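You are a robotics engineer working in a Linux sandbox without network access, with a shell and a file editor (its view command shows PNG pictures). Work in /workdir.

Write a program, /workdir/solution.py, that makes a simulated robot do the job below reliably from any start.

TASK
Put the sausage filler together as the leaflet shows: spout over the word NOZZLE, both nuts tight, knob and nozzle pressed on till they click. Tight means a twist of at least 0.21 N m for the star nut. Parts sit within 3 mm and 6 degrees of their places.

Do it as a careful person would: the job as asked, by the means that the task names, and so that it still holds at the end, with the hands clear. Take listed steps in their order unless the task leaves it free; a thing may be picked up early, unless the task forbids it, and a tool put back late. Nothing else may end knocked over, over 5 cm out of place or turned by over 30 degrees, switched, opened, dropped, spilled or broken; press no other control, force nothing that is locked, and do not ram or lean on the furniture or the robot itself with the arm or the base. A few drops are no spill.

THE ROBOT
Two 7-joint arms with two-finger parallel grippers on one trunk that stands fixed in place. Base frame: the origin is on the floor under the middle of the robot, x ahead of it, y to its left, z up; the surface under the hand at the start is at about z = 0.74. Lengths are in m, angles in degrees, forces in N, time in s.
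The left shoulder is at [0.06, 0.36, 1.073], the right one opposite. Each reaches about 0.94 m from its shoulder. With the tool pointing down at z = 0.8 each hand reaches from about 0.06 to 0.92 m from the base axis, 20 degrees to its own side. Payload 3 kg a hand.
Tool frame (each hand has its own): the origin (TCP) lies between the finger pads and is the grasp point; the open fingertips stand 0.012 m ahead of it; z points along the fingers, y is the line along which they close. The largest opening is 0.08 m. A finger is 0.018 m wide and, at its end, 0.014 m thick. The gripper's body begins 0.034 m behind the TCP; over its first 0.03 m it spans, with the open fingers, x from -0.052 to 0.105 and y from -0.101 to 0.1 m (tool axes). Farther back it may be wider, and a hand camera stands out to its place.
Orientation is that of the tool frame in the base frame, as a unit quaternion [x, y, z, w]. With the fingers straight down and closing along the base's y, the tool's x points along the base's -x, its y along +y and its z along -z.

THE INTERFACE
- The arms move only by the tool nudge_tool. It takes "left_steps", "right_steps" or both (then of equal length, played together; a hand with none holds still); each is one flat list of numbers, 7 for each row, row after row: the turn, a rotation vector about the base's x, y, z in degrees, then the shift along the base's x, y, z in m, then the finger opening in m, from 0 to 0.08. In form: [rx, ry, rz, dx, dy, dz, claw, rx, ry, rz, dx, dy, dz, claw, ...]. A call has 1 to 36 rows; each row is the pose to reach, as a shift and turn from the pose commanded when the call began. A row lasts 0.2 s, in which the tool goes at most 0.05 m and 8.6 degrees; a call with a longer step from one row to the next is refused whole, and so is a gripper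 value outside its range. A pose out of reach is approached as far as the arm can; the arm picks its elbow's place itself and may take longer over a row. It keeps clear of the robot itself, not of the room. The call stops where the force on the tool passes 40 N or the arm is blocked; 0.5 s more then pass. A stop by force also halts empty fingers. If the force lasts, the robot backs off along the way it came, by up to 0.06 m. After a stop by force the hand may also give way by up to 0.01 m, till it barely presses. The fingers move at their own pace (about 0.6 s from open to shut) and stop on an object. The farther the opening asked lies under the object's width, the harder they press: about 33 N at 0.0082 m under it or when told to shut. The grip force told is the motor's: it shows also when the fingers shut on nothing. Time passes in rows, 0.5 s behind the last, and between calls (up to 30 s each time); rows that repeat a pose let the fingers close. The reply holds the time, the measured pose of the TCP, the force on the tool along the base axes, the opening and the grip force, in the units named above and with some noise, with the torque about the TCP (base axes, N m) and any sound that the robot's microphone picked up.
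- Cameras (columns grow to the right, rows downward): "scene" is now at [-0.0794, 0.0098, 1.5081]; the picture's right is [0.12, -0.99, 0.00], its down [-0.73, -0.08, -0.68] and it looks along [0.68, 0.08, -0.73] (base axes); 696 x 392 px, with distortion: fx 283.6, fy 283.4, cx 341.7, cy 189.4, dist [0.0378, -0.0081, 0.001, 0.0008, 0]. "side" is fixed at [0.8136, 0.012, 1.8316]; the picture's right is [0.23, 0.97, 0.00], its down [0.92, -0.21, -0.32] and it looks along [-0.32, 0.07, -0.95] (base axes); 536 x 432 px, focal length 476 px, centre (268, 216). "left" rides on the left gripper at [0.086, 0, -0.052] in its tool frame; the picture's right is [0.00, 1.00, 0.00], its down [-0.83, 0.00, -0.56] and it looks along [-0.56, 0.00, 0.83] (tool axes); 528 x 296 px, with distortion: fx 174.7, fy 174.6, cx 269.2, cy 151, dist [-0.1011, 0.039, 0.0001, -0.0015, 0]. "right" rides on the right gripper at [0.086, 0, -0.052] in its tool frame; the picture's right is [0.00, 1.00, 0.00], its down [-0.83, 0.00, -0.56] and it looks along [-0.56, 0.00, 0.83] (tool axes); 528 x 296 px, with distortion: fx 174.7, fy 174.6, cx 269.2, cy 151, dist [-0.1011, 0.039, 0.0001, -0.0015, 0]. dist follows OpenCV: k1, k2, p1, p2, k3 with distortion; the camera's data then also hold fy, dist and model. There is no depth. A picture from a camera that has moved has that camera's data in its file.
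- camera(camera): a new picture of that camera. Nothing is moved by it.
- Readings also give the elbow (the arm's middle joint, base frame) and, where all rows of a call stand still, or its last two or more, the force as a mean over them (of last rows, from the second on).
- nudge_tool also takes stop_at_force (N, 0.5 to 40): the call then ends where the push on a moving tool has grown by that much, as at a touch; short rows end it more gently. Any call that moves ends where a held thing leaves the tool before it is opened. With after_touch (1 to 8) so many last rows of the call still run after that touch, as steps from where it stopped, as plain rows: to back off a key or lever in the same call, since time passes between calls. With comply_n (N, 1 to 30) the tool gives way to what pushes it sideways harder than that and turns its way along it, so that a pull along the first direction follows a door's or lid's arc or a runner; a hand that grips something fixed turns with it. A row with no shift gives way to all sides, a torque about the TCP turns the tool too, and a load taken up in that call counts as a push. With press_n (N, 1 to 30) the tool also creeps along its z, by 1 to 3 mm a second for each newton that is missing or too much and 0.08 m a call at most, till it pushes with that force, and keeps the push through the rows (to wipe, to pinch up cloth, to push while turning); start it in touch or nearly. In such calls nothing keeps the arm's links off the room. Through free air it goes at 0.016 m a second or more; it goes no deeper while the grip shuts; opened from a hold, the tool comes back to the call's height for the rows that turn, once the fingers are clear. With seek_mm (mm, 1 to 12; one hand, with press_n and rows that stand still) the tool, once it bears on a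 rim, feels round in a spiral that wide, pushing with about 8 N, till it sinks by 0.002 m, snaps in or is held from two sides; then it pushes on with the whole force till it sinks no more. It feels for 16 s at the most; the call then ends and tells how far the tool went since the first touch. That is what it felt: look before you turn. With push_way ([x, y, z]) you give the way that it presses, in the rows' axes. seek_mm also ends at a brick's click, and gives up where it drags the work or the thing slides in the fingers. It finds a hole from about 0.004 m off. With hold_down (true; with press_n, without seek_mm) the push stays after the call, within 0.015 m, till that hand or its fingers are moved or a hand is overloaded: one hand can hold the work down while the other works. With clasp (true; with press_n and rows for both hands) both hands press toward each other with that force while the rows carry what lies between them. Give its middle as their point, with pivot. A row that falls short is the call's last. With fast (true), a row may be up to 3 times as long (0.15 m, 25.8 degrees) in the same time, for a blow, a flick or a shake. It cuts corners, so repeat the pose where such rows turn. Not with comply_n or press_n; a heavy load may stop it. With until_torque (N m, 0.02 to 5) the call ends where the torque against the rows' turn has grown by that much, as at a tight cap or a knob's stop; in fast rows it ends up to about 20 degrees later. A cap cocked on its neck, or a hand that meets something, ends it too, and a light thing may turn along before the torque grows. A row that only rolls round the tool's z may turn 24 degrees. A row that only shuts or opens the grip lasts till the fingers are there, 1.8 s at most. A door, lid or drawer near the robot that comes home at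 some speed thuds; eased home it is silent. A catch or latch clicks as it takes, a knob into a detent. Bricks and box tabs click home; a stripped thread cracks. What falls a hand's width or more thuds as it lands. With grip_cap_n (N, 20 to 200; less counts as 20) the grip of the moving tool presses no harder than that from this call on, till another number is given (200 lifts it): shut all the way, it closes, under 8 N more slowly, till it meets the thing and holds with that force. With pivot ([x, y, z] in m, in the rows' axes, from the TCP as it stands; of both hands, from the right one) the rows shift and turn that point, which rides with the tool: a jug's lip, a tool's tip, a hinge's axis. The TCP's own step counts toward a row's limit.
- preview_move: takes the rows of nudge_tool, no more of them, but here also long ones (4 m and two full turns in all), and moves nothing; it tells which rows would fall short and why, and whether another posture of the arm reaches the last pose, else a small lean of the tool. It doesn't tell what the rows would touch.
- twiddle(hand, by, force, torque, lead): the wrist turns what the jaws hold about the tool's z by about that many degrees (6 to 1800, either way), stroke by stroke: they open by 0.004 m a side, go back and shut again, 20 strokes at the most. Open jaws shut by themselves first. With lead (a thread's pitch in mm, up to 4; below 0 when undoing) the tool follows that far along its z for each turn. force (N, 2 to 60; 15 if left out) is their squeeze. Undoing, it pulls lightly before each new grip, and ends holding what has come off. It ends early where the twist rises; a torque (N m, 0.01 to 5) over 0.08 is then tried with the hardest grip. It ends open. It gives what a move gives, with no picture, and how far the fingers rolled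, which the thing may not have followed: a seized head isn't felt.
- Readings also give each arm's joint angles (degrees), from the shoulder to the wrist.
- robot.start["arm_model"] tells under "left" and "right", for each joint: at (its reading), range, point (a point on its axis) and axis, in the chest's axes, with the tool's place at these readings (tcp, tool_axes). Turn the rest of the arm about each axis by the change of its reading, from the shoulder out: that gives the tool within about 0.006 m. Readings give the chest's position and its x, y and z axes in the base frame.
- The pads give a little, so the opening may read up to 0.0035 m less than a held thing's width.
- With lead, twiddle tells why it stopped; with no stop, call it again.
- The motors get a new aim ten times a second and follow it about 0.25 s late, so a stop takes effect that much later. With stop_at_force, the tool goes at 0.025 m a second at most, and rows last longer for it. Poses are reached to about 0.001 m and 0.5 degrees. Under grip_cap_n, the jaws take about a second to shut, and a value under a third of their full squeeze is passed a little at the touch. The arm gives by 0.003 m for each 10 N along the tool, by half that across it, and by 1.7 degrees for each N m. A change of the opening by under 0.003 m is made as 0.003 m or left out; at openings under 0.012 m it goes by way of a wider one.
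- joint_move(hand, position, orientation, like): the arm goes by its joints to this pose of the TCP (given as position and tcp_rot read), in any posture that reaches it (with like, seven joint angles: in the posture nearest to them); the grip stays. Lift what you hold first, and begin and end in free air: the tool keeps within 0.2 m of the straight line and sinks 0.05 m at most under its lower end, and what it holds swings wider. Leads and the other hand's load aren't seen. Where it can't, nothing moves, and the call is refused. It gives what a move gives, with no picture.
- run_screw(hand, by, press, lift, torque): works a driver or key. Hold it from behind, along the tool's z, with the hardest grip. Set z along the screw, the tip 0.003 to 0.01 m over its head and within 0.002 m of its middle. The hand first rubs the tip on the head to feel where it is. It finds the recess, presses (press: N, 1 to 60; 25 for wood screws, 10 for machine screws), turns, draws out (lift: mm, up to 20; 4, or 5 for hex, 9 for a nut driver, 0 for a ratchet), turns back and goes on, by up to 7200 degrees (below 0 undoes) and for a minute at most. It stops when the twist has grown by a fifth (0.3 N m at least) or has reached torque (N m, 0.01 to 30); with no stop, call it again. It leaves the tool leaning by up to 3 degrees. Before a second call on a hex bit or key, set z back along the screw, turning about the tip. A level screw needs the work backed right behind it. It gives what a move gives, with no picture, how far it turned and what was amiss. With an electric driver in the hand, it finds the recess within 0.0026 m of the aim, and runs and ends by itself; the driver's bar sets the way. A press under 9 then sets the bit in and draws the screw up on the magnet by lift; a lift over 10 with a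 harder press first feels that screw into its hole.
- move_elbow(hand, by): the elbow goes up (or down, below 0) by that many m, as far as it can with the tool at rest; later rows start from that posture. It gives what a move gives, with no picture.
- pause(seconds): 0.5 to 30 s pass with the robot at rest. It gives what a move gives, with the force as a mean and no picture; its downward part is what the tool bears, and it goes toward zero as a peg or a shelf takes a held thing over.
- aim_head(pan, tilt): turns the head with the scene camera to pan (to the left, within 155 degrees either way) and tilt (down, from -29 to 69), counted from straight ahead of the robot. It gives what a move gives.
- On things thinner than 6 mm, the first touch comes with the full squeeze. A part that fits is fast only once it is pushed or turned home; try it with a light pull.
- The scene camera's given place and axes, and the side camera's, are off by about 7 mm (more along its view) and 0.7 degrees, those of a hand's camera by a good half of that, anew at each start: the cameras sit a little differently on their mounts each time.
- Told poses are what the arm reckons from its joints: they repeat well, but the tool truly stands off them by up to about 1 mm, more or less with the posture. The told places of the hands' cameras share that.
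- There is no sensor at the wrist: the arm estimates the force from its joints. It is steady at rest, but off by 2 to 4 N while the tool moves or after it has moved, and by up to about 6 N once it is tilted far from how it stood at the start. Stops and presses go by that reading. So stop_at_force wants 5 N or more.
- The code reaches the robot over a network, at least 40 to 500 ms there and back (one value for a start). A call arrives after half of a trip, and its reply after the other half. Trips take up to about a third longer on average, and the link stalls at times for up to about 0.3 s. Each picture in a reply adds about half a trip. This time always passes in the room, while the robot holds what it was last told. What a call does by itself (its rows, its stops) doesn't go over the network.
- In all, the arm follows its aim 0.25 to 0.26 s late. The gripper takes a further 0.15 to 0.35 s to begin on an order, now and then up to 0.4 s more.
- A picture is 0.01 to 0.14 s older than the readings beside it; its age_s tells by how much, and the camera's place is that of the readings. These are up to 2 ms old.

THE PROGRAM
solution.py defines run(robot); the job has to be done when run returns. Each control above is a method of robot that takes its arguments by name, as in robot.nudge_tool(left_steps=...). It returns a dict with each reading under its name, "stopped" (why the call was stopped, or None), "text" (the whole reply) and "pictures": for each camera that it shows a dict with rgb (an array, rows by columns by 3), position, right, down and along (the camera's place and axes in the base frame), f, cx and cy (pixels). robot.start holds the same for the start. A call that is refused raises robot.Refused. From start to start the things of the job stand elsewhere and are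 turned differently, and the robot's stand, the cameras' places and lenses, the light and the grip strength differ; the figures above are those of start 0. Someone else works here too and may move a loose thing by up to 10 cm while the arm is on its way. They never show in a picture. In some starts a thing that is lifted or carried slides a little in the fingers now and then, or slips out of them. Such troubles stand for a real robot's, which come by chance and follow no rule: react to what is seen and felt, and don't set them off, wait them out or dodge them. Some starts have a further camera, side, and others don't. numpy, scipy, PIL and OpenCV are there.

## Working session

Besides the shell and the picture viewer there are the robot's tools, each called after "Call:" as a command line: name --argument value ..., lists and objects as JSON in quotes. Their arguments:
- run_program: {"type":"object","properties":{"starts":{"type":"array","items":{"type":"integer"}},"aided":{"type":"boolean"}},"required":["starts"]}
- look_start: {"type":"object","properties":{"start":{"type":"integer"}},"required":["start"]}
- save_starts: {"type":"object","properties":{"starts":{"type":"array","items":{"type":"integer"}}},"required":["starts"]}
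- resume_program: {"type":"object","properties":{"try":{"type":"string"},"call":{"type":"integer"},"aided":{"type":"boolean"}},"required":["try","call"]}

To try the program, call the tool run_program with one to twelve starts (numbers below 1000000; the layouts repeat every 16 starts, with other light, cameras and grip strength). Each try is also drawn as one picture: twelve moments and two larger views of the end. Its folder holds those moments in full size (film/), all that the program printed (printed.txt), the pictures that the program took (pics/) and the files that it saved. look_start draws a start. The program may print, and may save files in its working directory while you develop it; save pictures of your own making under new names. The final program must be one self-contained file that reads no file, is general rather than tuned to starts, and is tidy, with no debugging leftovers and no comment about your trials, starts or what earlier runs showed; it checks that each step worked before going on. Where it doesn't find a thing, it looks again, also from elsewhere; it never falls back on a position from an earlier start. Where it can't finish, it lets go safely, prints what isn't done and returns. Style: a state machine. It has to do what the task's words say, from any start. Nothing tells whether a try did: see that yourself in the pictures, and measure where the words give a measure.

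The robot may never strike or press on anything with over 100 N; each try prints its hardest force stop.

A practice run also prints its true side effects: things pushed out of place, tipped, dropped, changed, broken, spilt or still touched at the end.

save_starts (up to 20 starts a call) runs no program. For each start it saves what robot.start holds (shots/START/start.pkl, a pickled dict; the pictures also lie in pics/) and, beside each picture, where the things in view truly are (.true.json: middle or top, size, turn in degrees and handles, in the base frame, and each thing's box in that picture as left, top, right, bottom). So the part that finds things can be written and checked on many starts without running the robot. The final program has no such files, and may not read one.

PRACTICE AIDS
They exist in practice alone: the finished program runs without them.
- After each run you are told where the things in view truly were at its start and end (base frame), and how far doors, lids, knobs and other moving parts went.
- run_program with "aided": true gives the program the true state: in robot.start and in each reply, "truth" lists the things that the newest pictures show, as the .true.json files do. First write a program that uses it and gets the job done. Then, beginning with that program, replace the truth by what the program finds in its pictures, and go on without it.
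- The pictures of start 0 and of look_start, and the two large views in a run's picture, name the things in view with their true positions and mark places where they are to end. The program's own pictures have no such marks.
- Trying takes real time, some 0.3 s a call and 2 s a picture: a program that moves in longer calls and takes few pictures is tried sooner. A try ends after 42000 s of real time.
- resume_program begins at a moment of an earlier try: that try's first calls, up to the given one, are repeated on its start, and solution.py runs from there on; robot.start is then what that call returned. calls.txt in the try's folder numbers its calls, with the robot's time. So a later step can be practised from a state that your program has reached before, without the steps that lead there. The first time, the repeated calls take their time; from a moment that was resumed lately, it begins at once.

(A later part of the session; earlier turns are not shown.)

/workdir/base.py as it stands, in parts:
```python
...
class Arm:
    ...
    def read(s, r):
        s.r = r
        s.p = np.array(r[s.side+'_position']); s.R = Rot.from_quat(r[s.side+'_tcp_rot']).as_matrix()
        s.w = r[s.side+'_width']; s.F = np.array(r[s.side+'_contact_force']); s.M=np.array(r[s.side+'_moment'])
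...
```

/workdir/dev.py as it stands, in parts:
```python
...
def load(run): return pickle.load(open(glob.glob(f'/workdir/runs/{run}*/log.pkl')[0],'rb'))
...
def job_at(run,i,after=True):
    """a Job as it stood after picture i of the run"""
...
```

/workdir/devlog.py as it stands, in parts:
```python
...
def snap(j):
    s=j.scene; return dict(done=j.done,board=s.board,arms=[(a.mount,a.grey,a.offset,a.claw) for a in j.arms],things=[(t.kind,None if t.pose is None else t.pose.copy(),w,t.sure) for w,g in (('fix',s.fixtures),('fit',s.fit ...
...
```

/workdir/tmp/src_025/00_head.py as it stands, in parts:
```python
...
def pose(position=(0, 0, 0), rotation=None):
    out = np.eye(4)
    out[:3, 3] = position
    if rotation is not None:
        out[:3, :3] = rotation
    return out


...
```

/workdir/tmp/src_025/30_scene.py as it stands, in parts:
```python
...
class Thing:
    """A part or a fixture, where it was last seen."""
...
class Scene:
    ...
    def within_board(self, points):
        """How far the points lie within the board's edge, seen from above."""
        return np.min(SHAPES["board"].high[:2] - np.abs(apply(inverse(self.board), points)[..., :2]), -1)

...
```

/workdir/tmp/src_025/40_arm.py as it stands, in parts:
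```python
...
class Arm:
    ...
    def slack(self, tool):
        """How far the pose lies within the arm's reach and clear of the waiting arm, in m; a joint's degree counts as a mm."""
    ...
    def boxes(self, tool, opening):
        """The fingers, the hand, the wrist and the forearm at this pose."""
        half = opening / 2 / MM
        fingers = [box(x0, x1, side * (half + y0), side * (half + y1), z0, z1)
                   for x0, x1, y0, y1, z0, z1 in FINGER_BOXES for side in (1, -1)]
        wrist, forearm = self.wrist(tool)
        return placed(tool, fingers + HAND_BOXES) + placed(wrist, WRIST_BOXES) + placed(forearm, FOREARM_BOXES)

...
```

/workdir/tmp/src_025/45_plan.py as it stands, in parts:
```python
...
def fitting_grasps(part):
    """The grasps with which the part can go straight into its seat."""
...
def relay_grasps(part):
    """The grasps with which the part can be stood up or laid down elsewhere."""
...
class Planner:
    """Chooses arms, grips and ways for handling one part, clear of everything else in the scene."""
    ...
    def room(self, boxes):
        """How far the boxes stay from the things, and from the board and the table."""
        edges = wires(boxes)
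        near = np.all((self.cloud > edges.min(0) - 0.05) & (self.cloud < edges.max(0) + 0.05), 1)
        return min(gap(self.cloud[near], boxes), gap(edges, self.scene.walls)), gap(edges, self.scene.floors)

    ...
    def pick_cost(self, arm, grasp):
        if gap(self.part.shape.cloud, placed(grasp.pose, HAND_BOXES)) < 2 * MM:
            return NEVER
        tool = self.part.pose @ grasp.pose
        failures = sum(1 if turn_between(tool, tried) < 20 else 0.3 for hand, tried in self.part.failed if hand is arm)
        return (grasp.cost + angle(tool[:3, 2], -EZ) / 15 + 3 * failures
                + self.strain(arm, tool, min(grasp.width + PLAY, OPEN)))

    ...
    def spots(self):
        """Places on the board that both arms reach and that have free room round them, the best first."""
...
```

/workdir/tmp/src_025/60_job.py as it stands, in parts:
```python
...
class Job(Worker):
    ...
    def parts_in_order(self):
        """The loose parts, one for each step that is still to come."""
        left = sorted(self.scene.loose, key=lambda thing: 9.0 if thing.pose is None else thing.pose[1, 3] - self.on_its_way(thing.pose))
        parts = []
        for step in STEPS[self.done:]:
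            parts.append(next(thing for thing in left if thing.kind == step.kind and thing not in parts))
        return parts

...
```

```bash
cd /workdir && cat src/40_arm.py src/30_scene.py
```

```text
# ---------------------------------------------------------------- arms

DOWN = np.diag([-1.0, 1.0, -1.0])
OPEN = 0.08
UPPER_ARM, FOREARM = 0.3266, 0.3928
# Where the left hand waits, and the middle of its arm's links then; mirrored for the right.
PARKED = np.array([0.62, 0.58, 1.07])
PARKED_LINKS = np.vstack([np.linspace([0.06, 0.36, 1.07], [0.19, 0.4, 1.37], 8), np.linspace([0.19, 0.4, 1.37], [0.6, 0.57, 1.28], 10)])


def attitude(yaw=0.0, tilt=0.0):
    """The tool's axes. At yaw 0 the camera is on the robot's side; a tilt of 34 makes it look straight down."""
    return turn(EZ, yaw) @ turn(EY, tilt) @ DOWN


def looking_at(target, rotation, distance):
    return pose(target - rotation @ apply(CAMERA, EZ * distance), rotation)


class Arm:
    """One arm with its gripper and camera. Its readings come from the rig's latest reply."""

    def __init__(self, rig, side):
        self.rig, self.side = rig, side
        self.sign = 1 if side == "left" else -1
        self.claw = OPEN
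        self.mount, self.grey = np.zeros(7), np.zeros(3)
        self.offset = np.zeros(3)
        chest = pose(rig.readings["chest position"], np.array(rig.readings["chest axes"]).T)
        self.shoulder = apply(chest, rig.readings["arm_model"][side]["point"][0])

    def reading(self, name):
        return self.rig.readings[f"{self.side}_{name}"]

    @property
    def pose(self):
        return pose(self.position, Rotation.from_quat(self.reading("tcp_rot")).as_matrix())

    @property
    def position(self):
        return self.reading("position") + self.offset

    @property
    def opening(self):
        return self.reading("width")

    @property
    def joints(self):
        return self.reading("joint angles")

    @property
    def force(self):
        return np.array(self.reading("contact_force"), float)

    def split(self, tool):
        """A pose's attitude as a lean from the vertical and a yaw, the yaw within the wrist's range."""
        lean = swing(-EZ, tool[:3, 2])
        middle = heading(tool[:3, 3] - self.shoulder) - 45.0 * self.sign
        return rotvec(lean), middle + wrap(heading(lean.T @ tool[:3, 1]) - 90 - middle)

    def wrist(self, tool):
        """With the elbow up: the wrist's frame (the tool's, x toward the forearm) and the forearm's (z toward the elbow)."""
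        knuckle = centre = apply(tool, [0, 0, -0.21])
        for _ in range(3):
            span, way = np.linalg.norm(centre - self.shoulder), unit(centre - self.shoulder)
            along = (UPPER_ARM ** 2 - FOREARM ** 2 + span ** 2) / (2 * span)
            elbow = self.shoulder + way * along + unit(EZ - way * way[2]) * math.sqrt(max(UPPER_ARM ** 2 - along ** 2, 0))
            across = unit(np.cross(tool[:3, 2], elbow - knuckle))
            centre = knuckle + 0.088 * np.cross(across, tool[:3, 2])
        return (pose(tool[:3, 3], frame_of(across, tool[:3, 2])),
                pose(centre, frame_of(-across * self.sign, unit(elbow - centre))))

    def slack(self, tool):
        """How far the pose lies within the arm's reach and clear of the waiting arm, in m; a joint's degree counts as a mm."""
        wrist, forearm = self.wrist(tool)
        reach, elbow = forearm[:3, 3] - self.shoulder, apply(forearm, EZ * FOREARM) - self.shoulder
        span, bearing = np.linalg.norm(reach), heading(reach)
        roll = -heading(wrist[:3, :3].T @ tool[:3, 0])
        yaw = self.split(tool)[1] - heading(tool[:3, 3] - self.shoulder)
        spare = min(160 - abs(wrap(roll + 45 * self.sign)), 160 - abs(yaw + 45 * self.sign),
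                    145 - angle(wrist[:3, 1], level(bearing + 90)))
        apart = np.linalg.norm(PARKED_LINKS * (1, -self.sign, 1) - apply(tool, [0, 0, -0.21]), axis=1).min()
        return min(UPPER_ARM + FOREARM - 0.015 - span, span - 0.2, spare * MM, elbow @ level(bearing) + 0.25, apart - 0.2)

    def awkwardness(self, tool):
        """A cost for rolling the wrist and the forearm far from their middles and for reaching over to the other arm's side."""
        bearing = heading(tool[:3, 3] - self.shoulder)
        roll, twist = self.split(tool)[1] - bearing + 25 * self.sign, angle(self.wrist(tool)[0][:3, 1], level(bearing + 90))
        return (roll / 110) ** 2 + (twist / 90) ** 2 + max(0.05 - self.sign * tool[1, 3], 0) * 5

    def boxes(self, tool, opening):
        """The fingers, the hand, the wrist and the forearm at this pose."""
        half = opening / 2 / MM
        fingers = [box(x0, x1, side * (half + y0), side * (half + y1), z0, z1)
                   for x0, x1, y0, y1, z0, z1 in FINGER_BOXES for side in (1, -1)]
        wrist, forearm = self.wrist(tool)
        return placed(tool, fingers + HAND_BOXES) + placed(wrist, WRIST_BOXES) + placed(forearm, FOREARM_BOXES)

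    def line(self, start, end, step=0.04, spin=7.5):
        """Poses from start to end, at most one row's way apart. The wrist turns the way that its stops allow."""
        (lean0, yaw0), (lean1, yaw1), now = self.split(start), self.split(end), self.split(self.pose)[1]
        if abs(wrap(yaw0 - now)) < 30:
            rolled = heading(self.position - self.shoulder) + self.sign * self.joints[6]
            yaw0 = rolled + wrap(yaw0 - rolled)
        if abs(wrap(yaw1 - yaw0)) < 30:
            yaw1 = yaw0 + wrap(yaw1 - yaw0)
        sweep = math.hypot(math.degrees(np.linalg.norm(lean1 - lean0)), yaw1 - yaw0) * 1.1
        count = max(1, math.ceil(np.linalg.norm(end[:3, 3] - start[:3, 3]) / step), math.ceil(sweep / spin))
        return [pose(start[:3, 3] + (end[:3, 3] - start[:3, 3]) * s,
                     Rotation.from_rotvec(lean0 + (lean1 - lean0) * s).as_matrix() @ attitude(yaw0 + (yaw1 - yaw0) * s))
                for s in np.arange(1, count + 1) / count]

    def at(self, target, within):
        return np.linalg.norm(self.position - target[:3, 3]) < within and turn_between(self.pose, target) < 4

    def rows(self, poses):
        here = self.pose
        return {f"{self.side}_steps": [float(v) for t in poses for v in (
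            *np.degrees(rotvec(t[:3, :3] @ here[:3, :3].T)), *(t[:3, 3] - here[:3, 3]), self.claw)]}

    def play(self, poses, **options):
        """Runs through the poses, as far as the arm follows them; tells why it stopped, or None."""
        while True:
            here = self.pose
            count = ([turn_between(here, t) > 150 for t in poses[:36]] + [True]).index(True, 1)
            stopped = self.rig.call("nudge_tool", **self.rows(poses[:count]), **options)["stopped"]
            if stopped or count == len(poses) or not self.at(poses[count - 1], 8 * MM):
                return stopped
            poses = self.line(self.pose, poses[count]) + poses[count + 1:]

    def path(self, targets, step=0.04, spin=7.5):
        """Rows through the targets, with a halt at each so that no corner is cut."""
        poses = [self.pose]
        for target in targets:
            poses += self.line(poses[-1], target, step, spin) + [target]
        return poses[1:]

    def move(self, *targets, claw=None, step=0.04, spin=7.5, **options):
        self.claw = self.claw if claw is None else float(np.clip(claw, 0, OPEN))
        return self.play(self.path(targets, step, spin), **options)

    def shift(self, by, **options):
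        return self.move(shifted(self.pose, by), **options)

    def grip(self, claw, **options):
        self.claw = float(np.clip(claw, 0, OPEN))
        self.play([self.pose] * 3, **options)

    def push(self, force, way, seconds=3.0, **options):
        """Presses along the way with this force."""
        return self.play([self.pose] * round(seconds / 0.2), press_n=float(force), push_way=[float(v) for v in way], **options)

    def relax(self, way):
        """Takes back the push that a press along the way has left."""
        give = 0.25 * MM * (1 + (way @ self.pose[:3, 2]) ** 2)
        self.shift(-way * give * max(-self.force @ way - 1, 0), step=4 * MM)

    @property
    def wound(self):
        """Whether the shoulder and the upper arm have turned far against each other."""
        return abs(self.joints[0]) > 75 or abs(self.joints[2]) > 60

    def unwind(self):
        """In free air: takes up the posture with the upper arm leaning forward, in which the shoulder has room to turn."""
        if self.wound or self.joints[1] < 0:
            self.rig.call("joint_move", hand=self.side, position=[float(v) for v in self.reading("position")],
                          orientation=[float(v) for v in self.reading("tcp_rot")],
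                          like=[-30.0 * self.sign, 20.0, 15.0 * self.sign, 95.0, 0.0, 65.0, 0.0])

    def look(self):
        picture = self.rig.call("camera", camera=self.side)["pictures"][self.side]
        view = View(picture, self.mount, self.opening, self.grey)
        self.offset = view.tool[:3, 3] - self.reading("position")
        return view


class Rig:
    """The robot's interface, with the latest readings and sounds."""

    def __init__(self, robot):
        self.robot = robot
        self.readings = dict(robot.start)
        self.clicks = self.slips = 0
        self.left, self.right = Arm(self, "left"), Arm(self, "right")
        self.arms = (self.left, self.right)

    def call(self, tool, **arguments):
        reply = getattr(self.robot, tool)(**arguments)
        self.readings.update(reply)
        self.clicks += any(line.startswith("heard") and ("snap" in line or "click" in line) for line in reply["text"].split("\n"))
        self.slips += "left the tool" in reply["text"]
        return reply


# ---------------------------------------------------------------- room to move

def box(x0, x1, y0, y1, z0, z1):
    """A box from its bounds in mm, as the pose of its middle and its half extents."""
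    return at_mm((x0 + x1) / 2, (y0 + y1) / 2, (z0 + z1) / 2), np.abs([x1 - x0, y1 - y0, z1 - z0]) * MM / 2


def drum(radius, z0, z1, frame=np.eye(4)):
    """A cylinder along the frame's z, in mm. It serves wherever a box does."""
    return frame @ at_mm(0, 0, (z0 + z1) / 2), np.array([radius, abs(z1 - z0) / 2]) * MM


def placed(t, boxes):
    return [(t @ middle, half) for middle, half in boxes]


def gap(points, boxes):
    """The least distance from the points to the boxes, below zero inside them; 0.05 at the most."""
    least = 0.05
    for middle, half in boxes:
        out = np.abs((points - middle[:3, 3]) @ middle[:3, :3])
        out = (out if len(half) == 3 else np.c_[np.hypot(out[:, 0], out[:, 1]), out[:, 2]]) - half
        far = out.max(1)
        near = far < least
        if near.any():
            least = min(least, np.min(np.linalg.norm(np.maximum(out[near], 0), axis=1) + np.minimum(far[near], 0)))
    return least


def wires(boxes):
    """Points along the boxes' edges."""
    return np.vstack([apply(middle, BOX_EDGES * half if len(half) == 3 else DRUM_EDGES * half[[0, 0, 1]])
                      for middle, half in boxes])


BOX_EDGES = np.unique([np.roll([s, a, b], k) for k in range(3) for a in (-1, 1) for b in (-1, 1)
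                       for s in np.linspace(-1, 1, 7)], axis=0)
DRUM_EDGES = np.array([level(a) + EZ * z for a in range(0, 360, 20) for z in (-1, 0, 1)])
FINGERTIP = 12 * MM
FINGER_BOXES = [(-9, 9, 0, 15, -5, 12), (-10, 10, 0, 22, -14, -5), (-11, 11, 0, 27, -42, -14)]
HAND_BOXES = [box(-17, 17, -102, 102, -46, -34.5), box(-26, 26, -102, 102, -92, -44), box(-32, 32, -102, 102, -105, -88),
              box(-52, 0, -16, 16, -92, -45), box(74, 107, -14, 14, -92, -49), box(0, 100, -14, 14, -110, -72),
              box(-45, 45, -90, 90, -150, -100)]
WRIST_BOXES = [drum(46, -295, -100), box(0, 88, -45, 45, -262, -158)]
FOREARM_BOXES = [drum(53, -50, 95, at_mm(0, 0, 0, turn(EX, -90))), drum(42, 95, 130, at_mm(0, 0, 0, turn(EX, -90))),
                 box(-42, 42, 40, 122, 0, 180), drum(58, 180, 330)]
LEAFLET_FACE = (at_mm(-96.5, 0, 0, turn(EY, 20)) @ at_mm(15, 0, 141), np.array([15, 210, 141]) * MM)


class Thing:
    """A part or a fixture, where it was last seen."""

    def __init__(self, kind, place):
        self.kind, self.shape, self.pose = kind, SHAPES[kind], place
        self.sure, self.held, self.fell = True, False, False
        self.failed = []

    @property
    def middle(self):
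        return apply(self.pose, self.shape.middle)

    @property
    def tilt(self):
        return angle(self.pose[:3, 2], EZ)

    @property
    def square(self):
        """Whether it stands or lies as it does on a level floor."""
        return self.tilt < 1 or abs(self.tilt - LYING.get(self.kind, 0)) < 0.5


def resting(kind, tilt, yaw, where=(0.0, 0.0, 0.0)):
    """The part at this tilt toward this heading, with its middle over the point and its lowest spot level with it."""
    shape = SHAPES[kind]
    rotation = turn(EZ, yaw) @ turn(EY, tilt) @ turn(EZ, 180 if tilt else 0)
    foot = np.r_[(rotation @ shape.middle)[:2], (shape.points @ rotation[2]).min()]
    return pose(np.asarray(where) - foot, rotation)


def robot_side_up(part):
    """The part's pose; for the barrel, which is the same either way round, the one that is easiest to stand up."""
    axis = part.pose[:3, 2]
    if part.kind == "barrel" and axis @ (EZ - 0.3 * EX) < 0:
        return part.pose @ pose(EZ * part.shape.high[2], turn(EX, 180))
    return part.pose


class Scene:
    """What is known of the work place."""

    def __init__(self, board, leaflet, stand):
        self.board, self.stand = board, Thing("stand", stand)
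        self.fixtures, self.loose, self.fitted = [Thing("leaflet", leaflet)], [], [self.stand]
        self.floors = placed(board, [box(-160, 160, -430, 430, -50, 0), box(-900, 900, -900, 900, -200, -12)])
        self.walls = placed(leaflet, [LEAFLET_FACE])
        self.board_top = board[2, 3]
        self.table_top = self.board_top + SHAPES["board"].low[2]
        self.rods_cleared = self.board_top + 0.215
        self.struck_at = self.board_top
        self.bounds = board[:3, 3] - [0.26, 0.6, 0], board[:3, 3] + [0.34, 0.6, 0]

    def within_board(self, points):
        """How far the points lie within the board's edge, seen from above."""
        return np.min(SHAPES["board"].high[:2] - np.abs(apply(inverse(self.board), points)[..., :2]), -1)

    def others(self, *without):
        return [(thing.shape, thing.pose) for thing in self.fixtures + self.fitted + self.loose
                if thing.pose is not None and not thing.held and thing not in without]

    def cloud(self, *without):
        return np.vstack([apply(place, shape.cloud) for shape, place in self.others(*without)])

    def grounded(self, kind, place):
        """The pose of a part that stands upright or lies at length, set on the floor under it."""
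        middle, tilt = apply(place, SHAPES[kind].middle), angle(place[:3, 2], EZ)
        floors = [self.board_top if self.within_board(middle) > 0 else self.table_top]
        if abs(tilt - LYING.get(kind, -90)) < 4:
            lying = resting(kind, LYING[kind], heading(place[:3, 2]), (*middle[:2], floors[0]))
            return lying if np.linalg.norm(apply(lying, SHAPES[kind].middle) - middle) < 3.5 * MM else place
        if f"{kind} rests" in SHAPES:
            away = min([flat(thing.middle - middle) for thing in self.fixtures if thing.kind == f"{kind} rests"], default=0.02)
            floors = floors * bool(away > 0.01) + [self.board_top + SHAPES[f"{kind} rests"].high[2]] * bool(away < 0.05)
        rise = min(np.array(floors) - place[2, 3], key=abs)
        return raised(place, rise) if tilt < 1 and -6 * MM < rise < 4.5 * MM else place

    def drop(self, part):
        """Takes it that the part has fallen from its pose to somewhere about there."""
        part.pose = raised(part.pose, self.board_top - apply(part.pose, part.shape.cloud)[:, 2].min())
        part.sure, part.fell = False, True

    def unknown_top(self):
        """How high something may stand at a place that isn't known."""
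        return max([self.struck_at] + [self.board_top + thing.shape.high[2] for thing in self.loose
                                       if not (thing.sure or thing.held)])

    def loose_top(self, *without):
        """The height of the tallest loose part. The hands cross above it, wherever it may stand by now."""
        return max([self.unknown_top()] + [apply(thing.pose, thing.shape.cloud)[:, 2].max() for thing in self.loose
                                           if thing.pose is not None and thing not in without])

    def base(self, step):
        return next(thing for thing in self.fitted if thing.kind == step.base)

    def seat(self, step):
        return self.base(step).pose @ step.seat

    def move_stand(self, place):
        change = place @ inverse(self.stand.pose)
        for thing in self.fitted:
            thing.pose = rigid(change @ thing.pose)

    def after(self, steps, parts):
        """The scene as it will be once these parts are fitted."""
        later = copy.copy(self)
        later.loose, later.fitted = [thing for thing in self.loose if thing not in parts], list(self.fitted)
        for step in steps:
            later.fitted.append(Thing(step.kind, later.seat(step)))
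        return later
```

```bash
cd /workdir && cat devlog.py dev.py sm.py ed.py build.sh lg.sh see.py
```

```text
# ---- development logging
import pickle, traceback, time as _time, sys as _sys
np.set_printoptions(precision=4, suppress=True, linewidth=170)
T0=_time.time(); LOG=[]; LOGF=open('log.txt','w'); JOB=[None]; JF=open('joints.txt','w',buffering=1)
def note(*a):
    print(*a,file=LOGF); LOGF.flush()
def mm(v): return np.round(np.asarray(v)*1e3,1)
def show(p): return 'None' if p is None else f"{mm(p[:3,3])} ax{np.round(p[:3,2],3)} yaw{heading(p[:3,0]):.1f}"
_call=Rig.call
def _logged(self,tool,**kw):
    r=_call(self,tool,**kw)
    self.n=getattr(self,'n',0)+1
    if r.get('truth'): self.truth=r['truth']
    side='left' if ('left_steps' in kw or kw.get('hand')=='left' or kw.get('camera')=='left') else 'right'
    if tool=='camera':
        c=kw['camera']; arm=getattr(self,c,None); j=JOB[0]
        things=[(t.kind,None if t.pose is None else t.pose.copy(),w) for w,g in (('fix',j.scene.fixtures),('fit',j.scene.fitted),('loose',j.scene.loose)) for t in g] if j and j.scene else []
        if LOG: LOG[-1].setdefault('after',things)
        LOG.append(dict(n=self.n,side=c,pic=r['pictures'][c],tool=arm and arm.pose,opening=arm and arm.opening,mount=arm and arm.mount,grey=arm and arm.grey,truth=r.get('truth'),things=things,held=j and j.load and (j.load.part.kind,j.load.held.copy())))
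        note(f'#{self.n} camera {c} [{len(LOG)-1}]')
    else:
        std=('time','left_','right_','chest','head pan','left joints','right joints','truth')
        extra=' | '.join(l for l in r['text'].split('\n') if not l.startswith(std+('stops so far',))).replace('; the commanded pose now lies on the row\'s line, as far along as the tool got','').replace('the force on the tool changed by as much as was asked','TOUCH')
        o=' '.join(f'{k}={round(v,2) if isinstance(v,float) else v}' for k,v in kw.items() if not k.endswith('steps') and k not in('hand','push_way'))
        note(f"#{self.n} t{r.get('time'):.0f} {tool[:3]} {side[0]} {o or ''} p{mm(r.get(side+'_position'))} F{r.get(side+'_contact_force')} w{r.get(side+'_width')} {extra[:300]}")
        print(self.n,side[0],np.round(r.get(side+'_position'),3),np.round(r.get(side+'_joint angles')).astype(int),np.round(r.get(side+'_elbow'),2),file=JF)
    return r
Rig.call=_logged
NAMES={'head':'outlet head','ring':'sealing ring','barrel':'filler barrel','plunger':'plunger','bar':'cross bar','bush':'guide bush','nut':'star nut','knob':'plunger knob','nozzle':'filling nozzle','stand':'filler stand'}
def terr(j,t):
    T=[x for x in getattr(j.rig,'truth',[]) if x['name']==NAMES.get(t.kind)]
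    if not T or t.pose is None: return ''
    x=min(T,key=lambda x:np.linalg.norm(np.array(x['centre'])-t.middle)); return f"err{np.round((t.middle-x['centre'])*1e3)} tilt{t.tilt:.0f}/{x['tilt']}"+(f" tyaw{x['yaw']+90}" if t.kind in('head','stand') else '')
def _wrap(cls,name,after):
    f=getattr(cls,name)
    def g(self,*a,**k):
        r=f(self,*a,**k); after(self,r,*a); return r
    setattr(cls,name,g)
def _state(name):
    f=getattr(Job,name)
    def g(self):
        if name not in ('plan',): note(f'== {name.upper()} step{self.done} {self.part.kind if self.part else ""}'+(f' {self.choice.arm.side} direct={self.choice.direct} cost{self.choice.cost:.1f} room{self.choice.room*1e3:.0f} lean{angle((self.part.pose@self.choice.grasp.pose)[:3,2],-EZ):.0f} w{self.choice.grasp.width*1e3:.0f}' if name=='pick' else ''))
        if name=='plan':
            SNAP[self.rig.n]=snap(self)
            note(f'== PLAN step{self.done} after call {self.rig.n}'); print('wall',self.done,round(_time.time()-T0),'cpu',round(_time.process_time()),file=JF)
        try: return f(self)
        except (Setback,self.rig.robot.Refused) as e: note('!! SETBACK',e); raise
    setattr(Job,name,g)
SNAP={}
def snap(j):
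    s=j.scene; return dict(done=j.done,board=s.board,arms=[(a.mount,a.grey,a.offset,a.claw) for a in j.arms],things=[(t.kind,None if t.pose is None else t.pose.copy(),w,t.sure) for w,g in (('fix',s.fixtures),('fit',s.fitted),('loose',s.loose)) for t in g])
for _s in State:
    if _s is not State.END: _state(_s.name.lower())
SCORES=[]
def _spy(name):
    f=globals()[name]
    def g(*a,**k):
        r=f(*a,**k); SCORES.append((name[0],r)); return r
    globals()[name]=g
_spy('merit'); _spy('agreement')
def last(c): return next((round(float(v),2) for n,v in SCORES[::-1] if n==c),None)
_wrap(Worker,'follow',lambda j,r,p,v,l: note('  follow',p.kind,[round(float(v),2) for n,v in SCORES[-2:]],show(p.pose),terr(j,p)))
_wrap(Worker,'look_closely',lambda j,r,p: note('  closely',p.kind,r,last('m'),show(p.pose),terr(j,p)))
_wrap(Worker,'see_load',lambda j,r,v: note(f'  load {r:.2f}',show(j.load.held),terr(j,j.load.part)))
_wrap(Worker,'track_stand',lambda j,r,v: note('  stand',r,[round(float(v),2) for n,v in SCORES[-2:]],show(j.scene.stand.pose),terr(j,j.scene.stand)))
_wrap(Worker,'notice_changes',lambda j,r,v,p: [note('  doubt',t.kind,terr(j,t)) for t in j.scene.loose if not t.sure])
_wrap(Worker,'take_stock',lambda j,r,*a: [note('  stock',t.kind,t.sure,show(t.pose)) for t in r.fitted+r.fixtures+r.loose])
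_wrap(Job,'see_seat',lambda j,r,v: note('  base',show(j.scene.base(j.step).pose)))
_wrap(Job,'way_left',lambda j,r,p: j.step.kind=='nut' and not j.load or note(f'  left {r*1e3:.1f}',mm((inverse(j.scene.seat(j.step))@p)[:2,3])))
_wrap(Job,'check',lambda j,r: note('  check',r.name,terr(j,j.part)))
_wrap(Job,'locate',lambda j,r,s,p,v: note(f'  locate {p.kind} {r[1]:.2f} off',show(inverse(j.scene.seat(s))@r[0]),len(v)))
_wrap(Job,'see_nut',lambda j,r,a,n: note(f'  nut gap {r[0]*1e3:.1f} spin {r[1]%72:.0f}'))
RESUME=None
def run(robot):
    j=JOB[0]=Job(robot); j.rig.n=0
    if RESUME:
        R=RESUME; g={w:[] for w in('fix','fit','loose')}
        for k,p,w,s in R['things']: t=Thing(k,None if p is None else np.array(p)); t.sure=s; g[w].append(t)
        sc=Scene(np.array(R['board']),g['fix'][0].pose,g['fit'][0].pose); sc.fixtures,sc.fitted,sc.loose,sc.stand=g['fix'],g['fit'],g['loose'],g['fit'][0]
        for a,(m,gr,o,c) in zip(j.arms,R['arms']): a.mount,a.grey,a.offset,a.claw=np.array(m),np.array(gr),np.array(o),c
        j.done=R['done']
        def sv(): j.scene=sc; return State.PLAN
        j.survey=sv
    try: j.run()
    except Exception: note(traceback.format_exc()); print(traceback.format_exc()[-600:])
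    finally: pickle.dump(LOG,open('log.pkl','wb')); pickle.dump(SNAP,open('snap.pkl','wb'))
import glob,pickle,sys,time,json
exec(''.join(open(f).read() for f in sorted(glob.glob('/workdir/src/[0-9]*.py'))))
np.set_printoptions(precision=4, suppress=True, linewidth=170)
def toolpose(r,side): return pose(r[side+'_position'],Rotation.from_quat(r[side+'_tcp_rot']).as_matrix())
def mnt(x): return pose(x[:3],Rotation.from_rotvec(x[3:]).as_matrix())
def overlay(view,items,s=4,pad=12,others=(),box=None,gamma=0.7):
    pts=[]
    for k,(sh,pl) in enumerate(items):
        p,uv,n,rim=outline_in(view,sh,pl,list(others)+[x for j,x in enumerate(items) if j!=k],500); pts.append(uv)
    al=np.vstack(pts) if pts else np.zeros((0,2))
    if box is None:
        if len(al)==0: return np.zeros((20,20,3),np.uint8)
        box=np.r_[np.maximum(al.min(0)-pad,0),np.minimum(al.max(0)+pad,view.size)].astype(int)
    x0,y0,x1,y1=box
    if s is None or s>20: s=min((s or 400)/max(x1-x0,y1-y0),8)
    im=(255*(view.rgb[y0:y1,x0:x1,::-1]/255.)**gamma).astype(np.uint8)
    im=cv2.resize(im,None,fx=s,fy=s,interpolation=cv2.INTER_CUBIC)
    for u in al:
        q=np.round((u-[x0,y0]+0.5)*s-0.5).astype(int); cv2.rectangle(im,tuple(q),tuple(q+(1 if s>2.5 else 0)),(0,255,0),-1)
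    return im[::-1,::-1].copy() if view.tool is not None else im
def sheet(ims,path,width=1600):
    rows=[];cur=[]
    for im in ims:
        if cur and sum(i.shape[1] for i in cur)+im.shape[1]>width: rows.append(cur);cur=[]
        cur.append(im)
    rows.append(cur); out=[]
    W=max(sum(i.shape[1] for i in r) for r in rows)
    for r in rows:
        h=max(i.shape[0] for i in r); a=np.hstack([cv2.copyMakeBorder(i,0,h-i.shape[0],0,0,0) for i in r]); out.append(cv2.copyMakeBorder(a,0,2,0,W-a.shape[1],0))
    cv2.imwrite(path,np.vstack(out))
def refine_profile(shape,obs,reach=2.0,sd=1.0):
    """obs: list of (view,pose,others). prints LS corrections of the profile vertices"""
    offs=np.cumsum([0]+[2*len(l.profile) for l in shape.lathes]); n=offs[-1]; H=np.eye(n)/sd**2; g=np.zeros(n); 
    for v,pl,others in obs:
        P,uv,nr,rim=outline_in(v,shape,pl,others,1500)
        if len(P)==0: continue
        m,tr=v.match(uv,nr,reach); w=tr/(1+(m/(0.5*reach))**2)*0.3
        slope=np.stack([np.sum((v.project(P+1e-4*e)-uv)*nr,1) for e in np.eye(3)],1)*1e4*MM
        loc=apply(inverse(pl),P)
        for p,sl,mm,ww in zip(loc,slope@pl[:3,:3],m,w):
            best=None
            for li,l in enumerate(shape.lathes):
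                q=apply(l.back,p); sc=l.scale[int((math.atan2(q[1],q[0])+np.pi)*360/np.pi)] if not l.round else 1
                rz_=np.array([flat(q)/sc,q[2]]); a=l.profile; b=np.roll(a,-1,0)
                s=np.clip(np.sum((rz_-a)*(b-a),1)/np.maximum(np.sum((b-a)**2,1),1e-12),0,1); d=np.linalg.norm(a+(b-a)*s[:,None]-rz_,axis=1); i=d.argmin()
                if best is None or d[i]<best[0]: best=(d[i],li,i,s[i],l.frame[:3,:3]@unit([q[0],q[1],0])*(1 if l.round else min(sc,1)),l.frame[:3,2])
            _,li,i,s,er,ez=best; J=np.zeros(n); k=len(shape.lathes[li].profile)
            for j,ws in ((i,1-s),((i+1)%k,s)): J[offs[li]+2*j]+=ws*sl@er; J[offs[li]+2*j+1]+=ws*sl@ez
            H+=ww*np.outer(J,J); g+=ww*J*mm
    d=np.linalg.solve(H,g); s=np.sqrt(np.diag(np.linalg.inv(H)))
    for li,l in enumerate(shape.lathes):
        dd=d[offs[li]:offs[li+1]].reshape(-1,2); ss=s[offs[li]:offs[li+1]].reshape(-1,2)
        print('   ',' '.join(f"({p[0]+e[0]:.1f}{'?' if q[0]>0.6*sd else ''},{p[1]+e[1]:.1f}{'?' if q[1]>0.6*sd else ''})" for p,e,q in zip(l.profile/MM,dd,ss)))
def load(run): return pickle.load(open(glob.glob(f'/workdir/runs/{run}*/log.pkl')[0],'rb'))
def V(e): return View(e['pic'],e['mount'],e['opening'])
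def truths(k):
    T={}
    out=[]
    for f in sorted(glob.glob(f'/workdir/shots/{k}/pics/*.true.json')):
        for t in json.load(open(f))['things']:
            key=(t['name'],tuple(t['centre']))
            if key not in T: T[key]=1; out.append(t)
    return out
def surveys(k):
    M,st=pickle.load(open('/workdir/tmp/surveys.pkl','rb'))[k]
    L=pickle.load(open(f'/workdir/runs/{"005" if k<8 else "012"}_start{k}/log.pkl','rb'))
    return [View(l['pic'],M[int(l['side']=='right')],l['opening']) for l in L if l['side']!='scene'],st
def ortho(vs,S,z=0.76,cell=0.002,xr=(0.25,-0.35),yr=(0.62,-0.62)):
    import warnings; warnings.simplefilter('ignore')
    x,y=np.meshgrid(np.arange(*xr,-cell),np.arange(*yr,-cell),indexing='ij'); P=np.dstack([x+S[0],y+S[1],0*x+z]); st=[]
    for v in vs:
        c=sample(v.rgb.astype(np.float32),v.project(P)); ok=v.sees(P.reshape(-1,3)).reshape(x.shape)&(np.linalg.norm(P-v.eye,axis=2)<0.5); c[~ok]=np.nan; st.append(c)
    return (255*(np.nan_to_num(np.nanmedian(st,0))/255)**0.8).astype(np.uint8)[...,::-1]
def setting(k):
    vs,st=surveys(k); T=truths(k); b=[t for t in T if 'chopping' in t['name']][0]; B=pose([*b['centre'][:2],st[2,3]])
    pts=apply(B,lattice((0.14,0.02),(0.4,0.02),(0,1)))
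    for g in (vs[:6],vs[6:]):
        grey=np.median(np.vstack([v.tones(pts[v.sees(pts)]) for v in g]),0)
        for v in g: v.grey=grey.astype(np.float32)
    sc=Scene(B,pickle.load(open("/workdir/tmp/boards.pkl","rb"))[k][1],st)
    return vs,st,B,sc,pickle.load(open('/workdir/tmp/trueposes.pkl','rb'))[k]
class FakeRobot:
    def __init__(s,k): s.start=pickle.load(open(f'/workdir/shots/{k}/start.pkl','rb'))
def true_scene(k):
    _,st=pickle.load(open('/workdir/tmp/surveys.pkl','rb'))[k]; B,Lf=pickle.load(open('/workdir/tmp/boards.pkl','rb'))[k]
    sc=Scene(B,Lf,st)
    for kind,p,a in pickle.load(open('/workdir/tmp/trueposes.pkl','rb'))[k]:
        if angle(p[:3,2],EZ)<4: p=turned(p,swing(p[:3,2],EZ),p[:3,3]); p[2,3]=B[2,3]+{'ring':0.008,'bar':0.014}.get(kind,0)
        if kind=='barrel' and angle(p[:3,2],EZ)>60 and p[0,2]>0.5: p=p@at_mm(0,0,105,turn(EX,180))
        sc.loose.append(Thing(kind,p))
        if kind in('ring','bar'): sc.fixtures.append(Thing(kind+' rests',pose([*p[:2,3],B[2,3]])))
    sc.fixtures.append(Thing('holder',st@at_mm(-150,-200)))
    return sc,Rig(FakeRobot(k))
def V(e): return View(e['pic'],e['mount'],e['opening'],e.get('grey') if e.get('grey') is not None else (0,0,0))
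def things_of(e,after=True): return [(k,p) for k,p,w in (e.get('after') if after and e.get('after') else e['things']) if p is not None]
def job_at(run,i,after=True):
    """a Job as it stood after picture i of the run"""
    L=load(run); k=int(run.split('start')[1])%16; j=Job(FakeRobot(k)); e=L[i]
    S=pickle.load(open(glob.glob(f'/workdir/runs/{run}*/snap.pkl')[0],'rb')); s=S[max([n for n in S if n<=e['n']] or [min(S)])]
    g={w:[] for w in('fix','fit','loose')}
    for kind,p,w in (e['after'] if after and e.get('after') else e['things']): g[w].append(Thing(kind,p))
    sc=Scene(s['board'],g['fix'][0].pose,g['fit'][0].pose); sc.fixtures,sc.fitted,sc.loose,sc.stand=g['fix'],g['fit'],g['loose'],g['fit'][0]
    j.scene=sc; j.done=len(sc.fitted)-1
    for a in j.arms: put(a,e['tool'] if a.side==e['side'] else pose([0.62,0.58*a.sign,1.07],attitude()),e['opening'] if a.side==e['side'] else 0.08)
    j.hand=getattr(j.rig,e['side'])
    if e['held']:
        part=min([t for t in sc.loose if t.kind==e['held'][0]],key=lambda t:np.linalg.norm(t.middle-e['tool'][:3,3])); j.load=Load(j.hand,part,e['held'][1]); j.part=part; j.hand.claw=0.0
    return j
def put(a,t,opening=None):
    R=a.rig.readings; R[a.side+'_position']=t[:3,3].copy(); R[a.side+'_tcp_rot']=Rotation.from_matrix(t[:3,:3]).as_quat(); a.offset=np.zeros(3)
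    R[a.side+'_joint angles']=[0,20,0,100,0,60,a.sign*(a.split(t)[1]-heading(t[:3,3]-a.shoulder))]
    if opening is not None: R[a.side+'_width']=opening; a.claw=opening
# sm.py RUN : one compact trace per start
import sys,glob,re
for d in sorted(glob.glob(f'/workdir/runs/{sys.argv[1]}*'),key=lambda d:int(d.split('start')[-1])):
    out=[]; 
    for l in open(d+'/log.txt'):
        m=re.match(r'== (\w+) step(\d+) ?(.*)',l)
        if m:
            s,k,r=m.groups()
            if s=='PICK': w=r.split(); out.append(f"\n  {k}:{w[0]}/{w[1][0]}"+('' if 'True' in w[2] else '/relay')+f" {w[4]}"+('' if w[5]=='lean0' else ' '+w[5]))
            elif s not in('PLAN','AIM','INSERT','CHECK','SURVEY'): out.append(s+(':'+r if s in('SEARCH','SHOVE') else ''))
            elif s=='AIM' and out[-1].startswith(('L','AIM','seek')): out.append('AIM')
        elif l.startswith('!!'): out.append('!!'+l[11:70].strip())
        elif l.startswith('  locate'): w=re.sub(r'[\[\]]',' ',l).split(); out.append(f"L({w[2]} z{w[6]}"+(' '+w[-2] if w[1]=='head' else '')+')')
        elif l.startswith('  nut gap') and '-n' in sys.argv: w=l.split(); out.append(f'{w[2]}/{w[4]}')
        elif 'heard' in l: out.append('<'+re.search(r'heard: ([^|\n]*)',l).group(1).strip()+'>')
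        elif 'seek_mm' in l: out.append('seek')
        elif 'out of reach, app' in l: out.append('oor'+l.split()[0])
        elif 'passed its limit' in l: out.append('FORCE'+l.split()[0])
        elif l.startswith('Traceback'): out.append('CRASH')
    s=' '.join(out)
    if '-v' not in sys.argv: s=s.replace('\n  ','| ')
    print(d.split('/')[-1],s)
def sub(p,a,b):
    p='/workdir/src/'+[f for f in __import__('os').listdir('/workdir/src') if f.startswith(p)][0] if p[0].isdigit() else p
    s=open(p).read(); assert s.count(a)>=1,(p,a[:70]); open(p,'w').write(s.replace(a,b))
def redef(p,name,new,indent='    '):
    """replace a whole def (method by default) by new text"""
    import re,os
    p='/workdir/src/'+[f for f in os.listdir('/workdir/src') if f.startswith(p)][0]; s=open(p).read()
    m=re.search(r'^'+indent+r'def '+name+r'\(.*\n(?:(?:'+indent+r' .*)?\n)*',s,re.M); assert m,name
    old=m.group(0); tail=old[len(old.rstrip('\n')):]
    open(p,'w').write(s[:m.start()]+(new.strip('\n')+tail if new.strip() else '')+s[m.end():])
#!/bin/bash
# build.sh [run_folder call] : library + logging (+ resume state) -> solution.py
cd /workdir; cat src/[0-9]*.py devlog.py > solution.py
if [ -n "$2" ]; then python3 - "$1" "$2" >> solution.py <<'P'
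import pickle,sys,glob,numpy as np
S=pickle.load(open(glob.glob(f'/workdir/runs/{sys.argv[1]}*/snap.pkl')[0],'rb'))[int(sys.argv[2])]
def c(x):
    if isinstance(x,np.ndarray): return x.tolist()
    if isinstance(x,(list,tuple)): return [c(y) for y in x]
    if isinstance(x,dict): return {k:c(v) for k,v in x.items()}
    return x.item() if isinstance(x,np.generic) else x
print('RESUME=',c(S))
P
fi
python3 -c "import ast;ast.parse(open('solution.py').read())"
#!/bin/bash
# lg.sh run from to [all] : compact log between call numbers
f=$(ls -d /workdir/runs/$1*/log.txt | head -1)
awk -v a=$2 -v b=$3 '/^#/{n=substr($1,2)+0} n>=a && n<=b' $f | if [ "$4" = all ]; then cat; else grep -Ev '^#[0-9]+ t[0-9]+ nud . +(stop_at_force=10 )?p\[[^]]*\] F\[[^]]*\] w[0-9.]+ $' | sed -E 's/^#([0-9]+) camera [a-z]+ (\[[0-9]+\])/\2/' | tr '\n' '~' | sed -E 's/(\[[0-9]+\])~ +/\1 /g' | tr '~' '\n'; fi | sed -E 's/ +/ /g; s/\[ /[/g; s/ \]/]/g; s/ax\[-?0\. -?0\. 1\.\] //; s/stop_at_force/sf/; s/stopped in row [0-9]+ \([a-z]+ hand\): //; s/\(the readings are from after the stop\)//' | cut -c1-190
# see.py run size kind|all idx...  -> tmp/see.png   (kind with '-' prefix: no overlay)
exec(open('/workdir/dev.py').read())
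L=load(sys.argv[1]); size=int(sys.argv[2]); kind=sys.argv[3]; ims=[]; bare=kind[0]=='-'; kind=kind.lstrip('-')
for i in map(int,sys.argv[4:]):
    e=L[i]; v=V(e); T=things_of(e); it=[(SHAPES[k],p) for k,p in T if (kind=='all' and k!='leaflet') or k in kind.split(',')]; oth=[(SHAPES[k],p) for k,p in T if not(kind=='all' or k in kind.split(','))]
    if bare:
        uv=np.vstack([v.project(apply(p,s.cloud)) for s,p in it]); uv=uv[v.shows(uv)]; b=np.r_[np.maximum(uv.min(0)-15,0),np.minimum(uv.max(0)+15,v.size)].astype(int) if kind!='all' else np.r_[0,0,v.size]
        ims.append(overlay(v,[],s=size,box=b))
    else: ims.append(overlay(v,it,s=size,others=oth,box=np.r_[0,0,v.size] if kind=='all' else None))
sheet(ims,'/workdir/tmp/see.png')
```

```bash
cd /workdir && python3 sm.py 025_start15 | tail -40; ls runs/025_start15 runs/025_start15/pics | head -30
```

```text
025_start15 SEARCH:bar SEARCH:nozzle | 0:nozzle/l/relay room11 lean15 SET_DOWN SEARCH:nozzle | 0:head/l room50 L(0.32 z-0.5 yaw0.7) PINCH | 1:ring/l room38 L(0.37 z1.3) | 2:barrel/l/relay room50 lean20 SET_DOWN SEARCH:barrel | 2:barrel/l room50 L(0.28 z-0.3) | 3:plunger/l room50 L(0.42 z0.) | 4:bar/r room50 !!the stand isn't where it was RECOVER SET_DOWN SEARCH:stand SEARCH:bar | 4:bar/r room28 L(0.28 z-0.9) | 5:bush/l room48 L(0.37 z1.1) | 6:nut/r room17 seek L(0.37 z5.4) SCREW GIVE_UP
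runs/025_start15:
calls.txt
film
film.png
joints.txt
log.pkl
log.txt
pics
printed.txt
snap.pkl
solution.py

runs/025_start15/pics:
000_left.json
000_left.png
000_right.json
000_right.png
000_scene.json
000_scene.png
000_side.json
000_side.png
005_scene.json
005_scene.png
007_left.json
007_left.png
010_left.json
010_left.png
013_left.json
013_left.png
015_left.json
```

```bash
cd /workdir && export OMP_NUM_THREADS=1; grep -n "stock\|PLAN step7\|GIVE" runs/025_start15/log.txt; cat > t35.py <<'E'
exec(open('/workdir/dev.py').read())
L=load('025_start15'); j=job_at('025_start15',len(L)-1)
S=pickle.load(open('runs/025_start15/snap.pkl','rb')); s=S[max(S)]
g={w:[] for w in('fix','fit','loose')}
for k,p,w,su in s['things']: g[w].append(Thing(k,p))
sc=j.scene; sc.fixtures,sc.fitted,sc.loose,sc.stand=g['fix'],g['fit'],g['loose'],g['fit'][0]; j.done=s['done']
for t in sc.loose+sc.fixtures: print(t.kind,t.pose[:3,3],t.tilt, sc.within_board(t.middle))
part=j.parts_in_order()[0]
P=Planner(sc,j.arms,part)
for name,gs in (('fit',fitting_grasps(part)),('relay',relay_grasps(part))):
  for arm in j.arms:
    cs=[(P.pick_cost(arm,g),g) for g in gs]
    print(name,arm.side,len(gs),sorted(round(c,1) for c,g in cs)[:8])
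    g=gs[0]; tool=part.pose@g.pose
    print('  slack',[round(arm.slack(part.pose@g.pose),3) for g in gs[:10]], [np.round(P.room(arm.boxes(part.pose@g.pose,0.05)),4) for g in gs[:4]])
print(P.spots())
E
python3 t35.py
```

```text
31:  stock stand True [544.6  30.7 753.4] ax[0. 0. 1.] yaw0.1
32:  stock leaflet True [799.4 -19.5 742.5] ax[ 0.    -0.001  1.   ] yaw4.3
33:  stock bar rests True [ 569.7 -248.7  753.4] ax[0. 0. 1.] yaw0.0
34:  stock ring rests True [394.  250.3 753.4] ax[ 0. -0.  1.] yaw0.1
35:  stock holder True [ 394.8 -169.   753.4] ax[-0.  0.  1.] yaw-2.2
36:  stock bar False [ 569.7 -248.7  767.4] ax[0. 0. 1.] yaw0.0
37:  stock ring True [394.  250.3 761.4] ax[-0. -0.  1.] yaw-5.7
38:  stock head True [559.2 250.4 753.4] ax[-0.  0.  1.] yaw-2.1
39:  stock barrel True [325.4 364.9 753.4] ax[-0. -0.  1.] yaw-1.9
40:  stock plunger True [605.9 400.4 753.4] ax[-0. -0.  1.] yaw-1.1
41:  stock nozzle False [614.8  18.1 768.3] ax[ 0.452  0.887 -0.096] yaw63.0
42:  stock knob True [438.3  15.1 753.4] ax[ 0. -0.  1.] yaw3.0
43:  stock bush True [443.3 149.5 753.4] ax[-0. -0.  1.] yaw-1.6
44:  stock nut True [ 416.5 -221.4  753.4] ax[-0.  0.  1.] yaw24.5
45:  stock nut True [ 313.2 -219.1  741.4] ax[-0. -0.  1.] yaw39.2
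713:== PLAN step7 after call 446
714:== GIVE_UP step7 nut
nozzle [ 0.4254 -0.0627  0.7683] 95.5 0.05806642224579181
knob [0.4383 0.0151 0.7534] 6.30753270165646e-05 0.11327544528516234
nut [ 0.3132 -0.2191  0.7414] 0.00065864804952238 -0.011212027754511217
leaflet [ 0.7994 -0.0195  0.7425] 0.043746616104780825 -0.1543484386512344
bar rests [ 0.5697 -0.2487  0.7534] 0.0004643461295923128 0.0756255254088983
ring rests [0.394  0.2503 0.7534] 0.0015320037324330505 0.06918081842354809
holder [ 0.3948 -0.169   0.7534] 0.0009094693275338811 0.06961761527466506
fit left 10 [inf, inf, inf, inf, inf, inf, inf, inf]
  slack [0.099, 0.063, 0.027, -0.009, 0.005, 0.041, 0.077, np.float64(0.105), np.float64(0.105), np.float64(0.105)] [array([ 0.0259, -0.001 ]), array([ 0.0393, -0.001 ]), array([ 0.0491, -0.001 ]), array([ 0.0492, -0.001 ])]
fit right 10 [inf, inf, inf, inf, inf, inf, inf, inf]
  slack [np.float64(0.024), np.float64(0.024), np.float64(0.024), np.float64(0.024), np.float64(0.024), np.float64(0.024), np.float64(0.024), np.float64(0.024), -0.003, -0.001] [array([ 0.0259, -0.001 ]), array([ 0.0393, -0.001 ]), array([ 0.0491, -0.001 ]), array([ 0.0492, -0.001 ])]
relay left 30 [inf, inf, inf, inf, inf, inf, inf, inf]
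  slack [0.099, np.float64(0.077), 0.082, 0.063, 0.064, 0.035, 0.027, 0.028, 0.004, -0.009] [array([ 0.0259, -0.001 ]), array([ 0.0239, -0.0038]), array([ 0.0281, -0.0038]), array([ 0.0393, -0.001 ])]
relay right 30 [inf, inf, inf, inf, inf, inf, inf, inf]
  slack [np.float64(0.024), 0.036, -0.013, np.float64(0.024), 0.071, -0.018, np.float64(0.024), np.float64(0.093), -0.013, np.float64(0.024)] [array([ 0.0259, -0.001 ]), array([ 0.0239, -0.0038]), array([ 0.0281, -0.0038]), array([ 0.0393, -0.001 ])]
[array([ 0.3853, -0.2705,  0.7534]), array([ 0.4653, -0.2505,  0.7534]), array([ 0.4852, -0.1304,  0.7534])]
```

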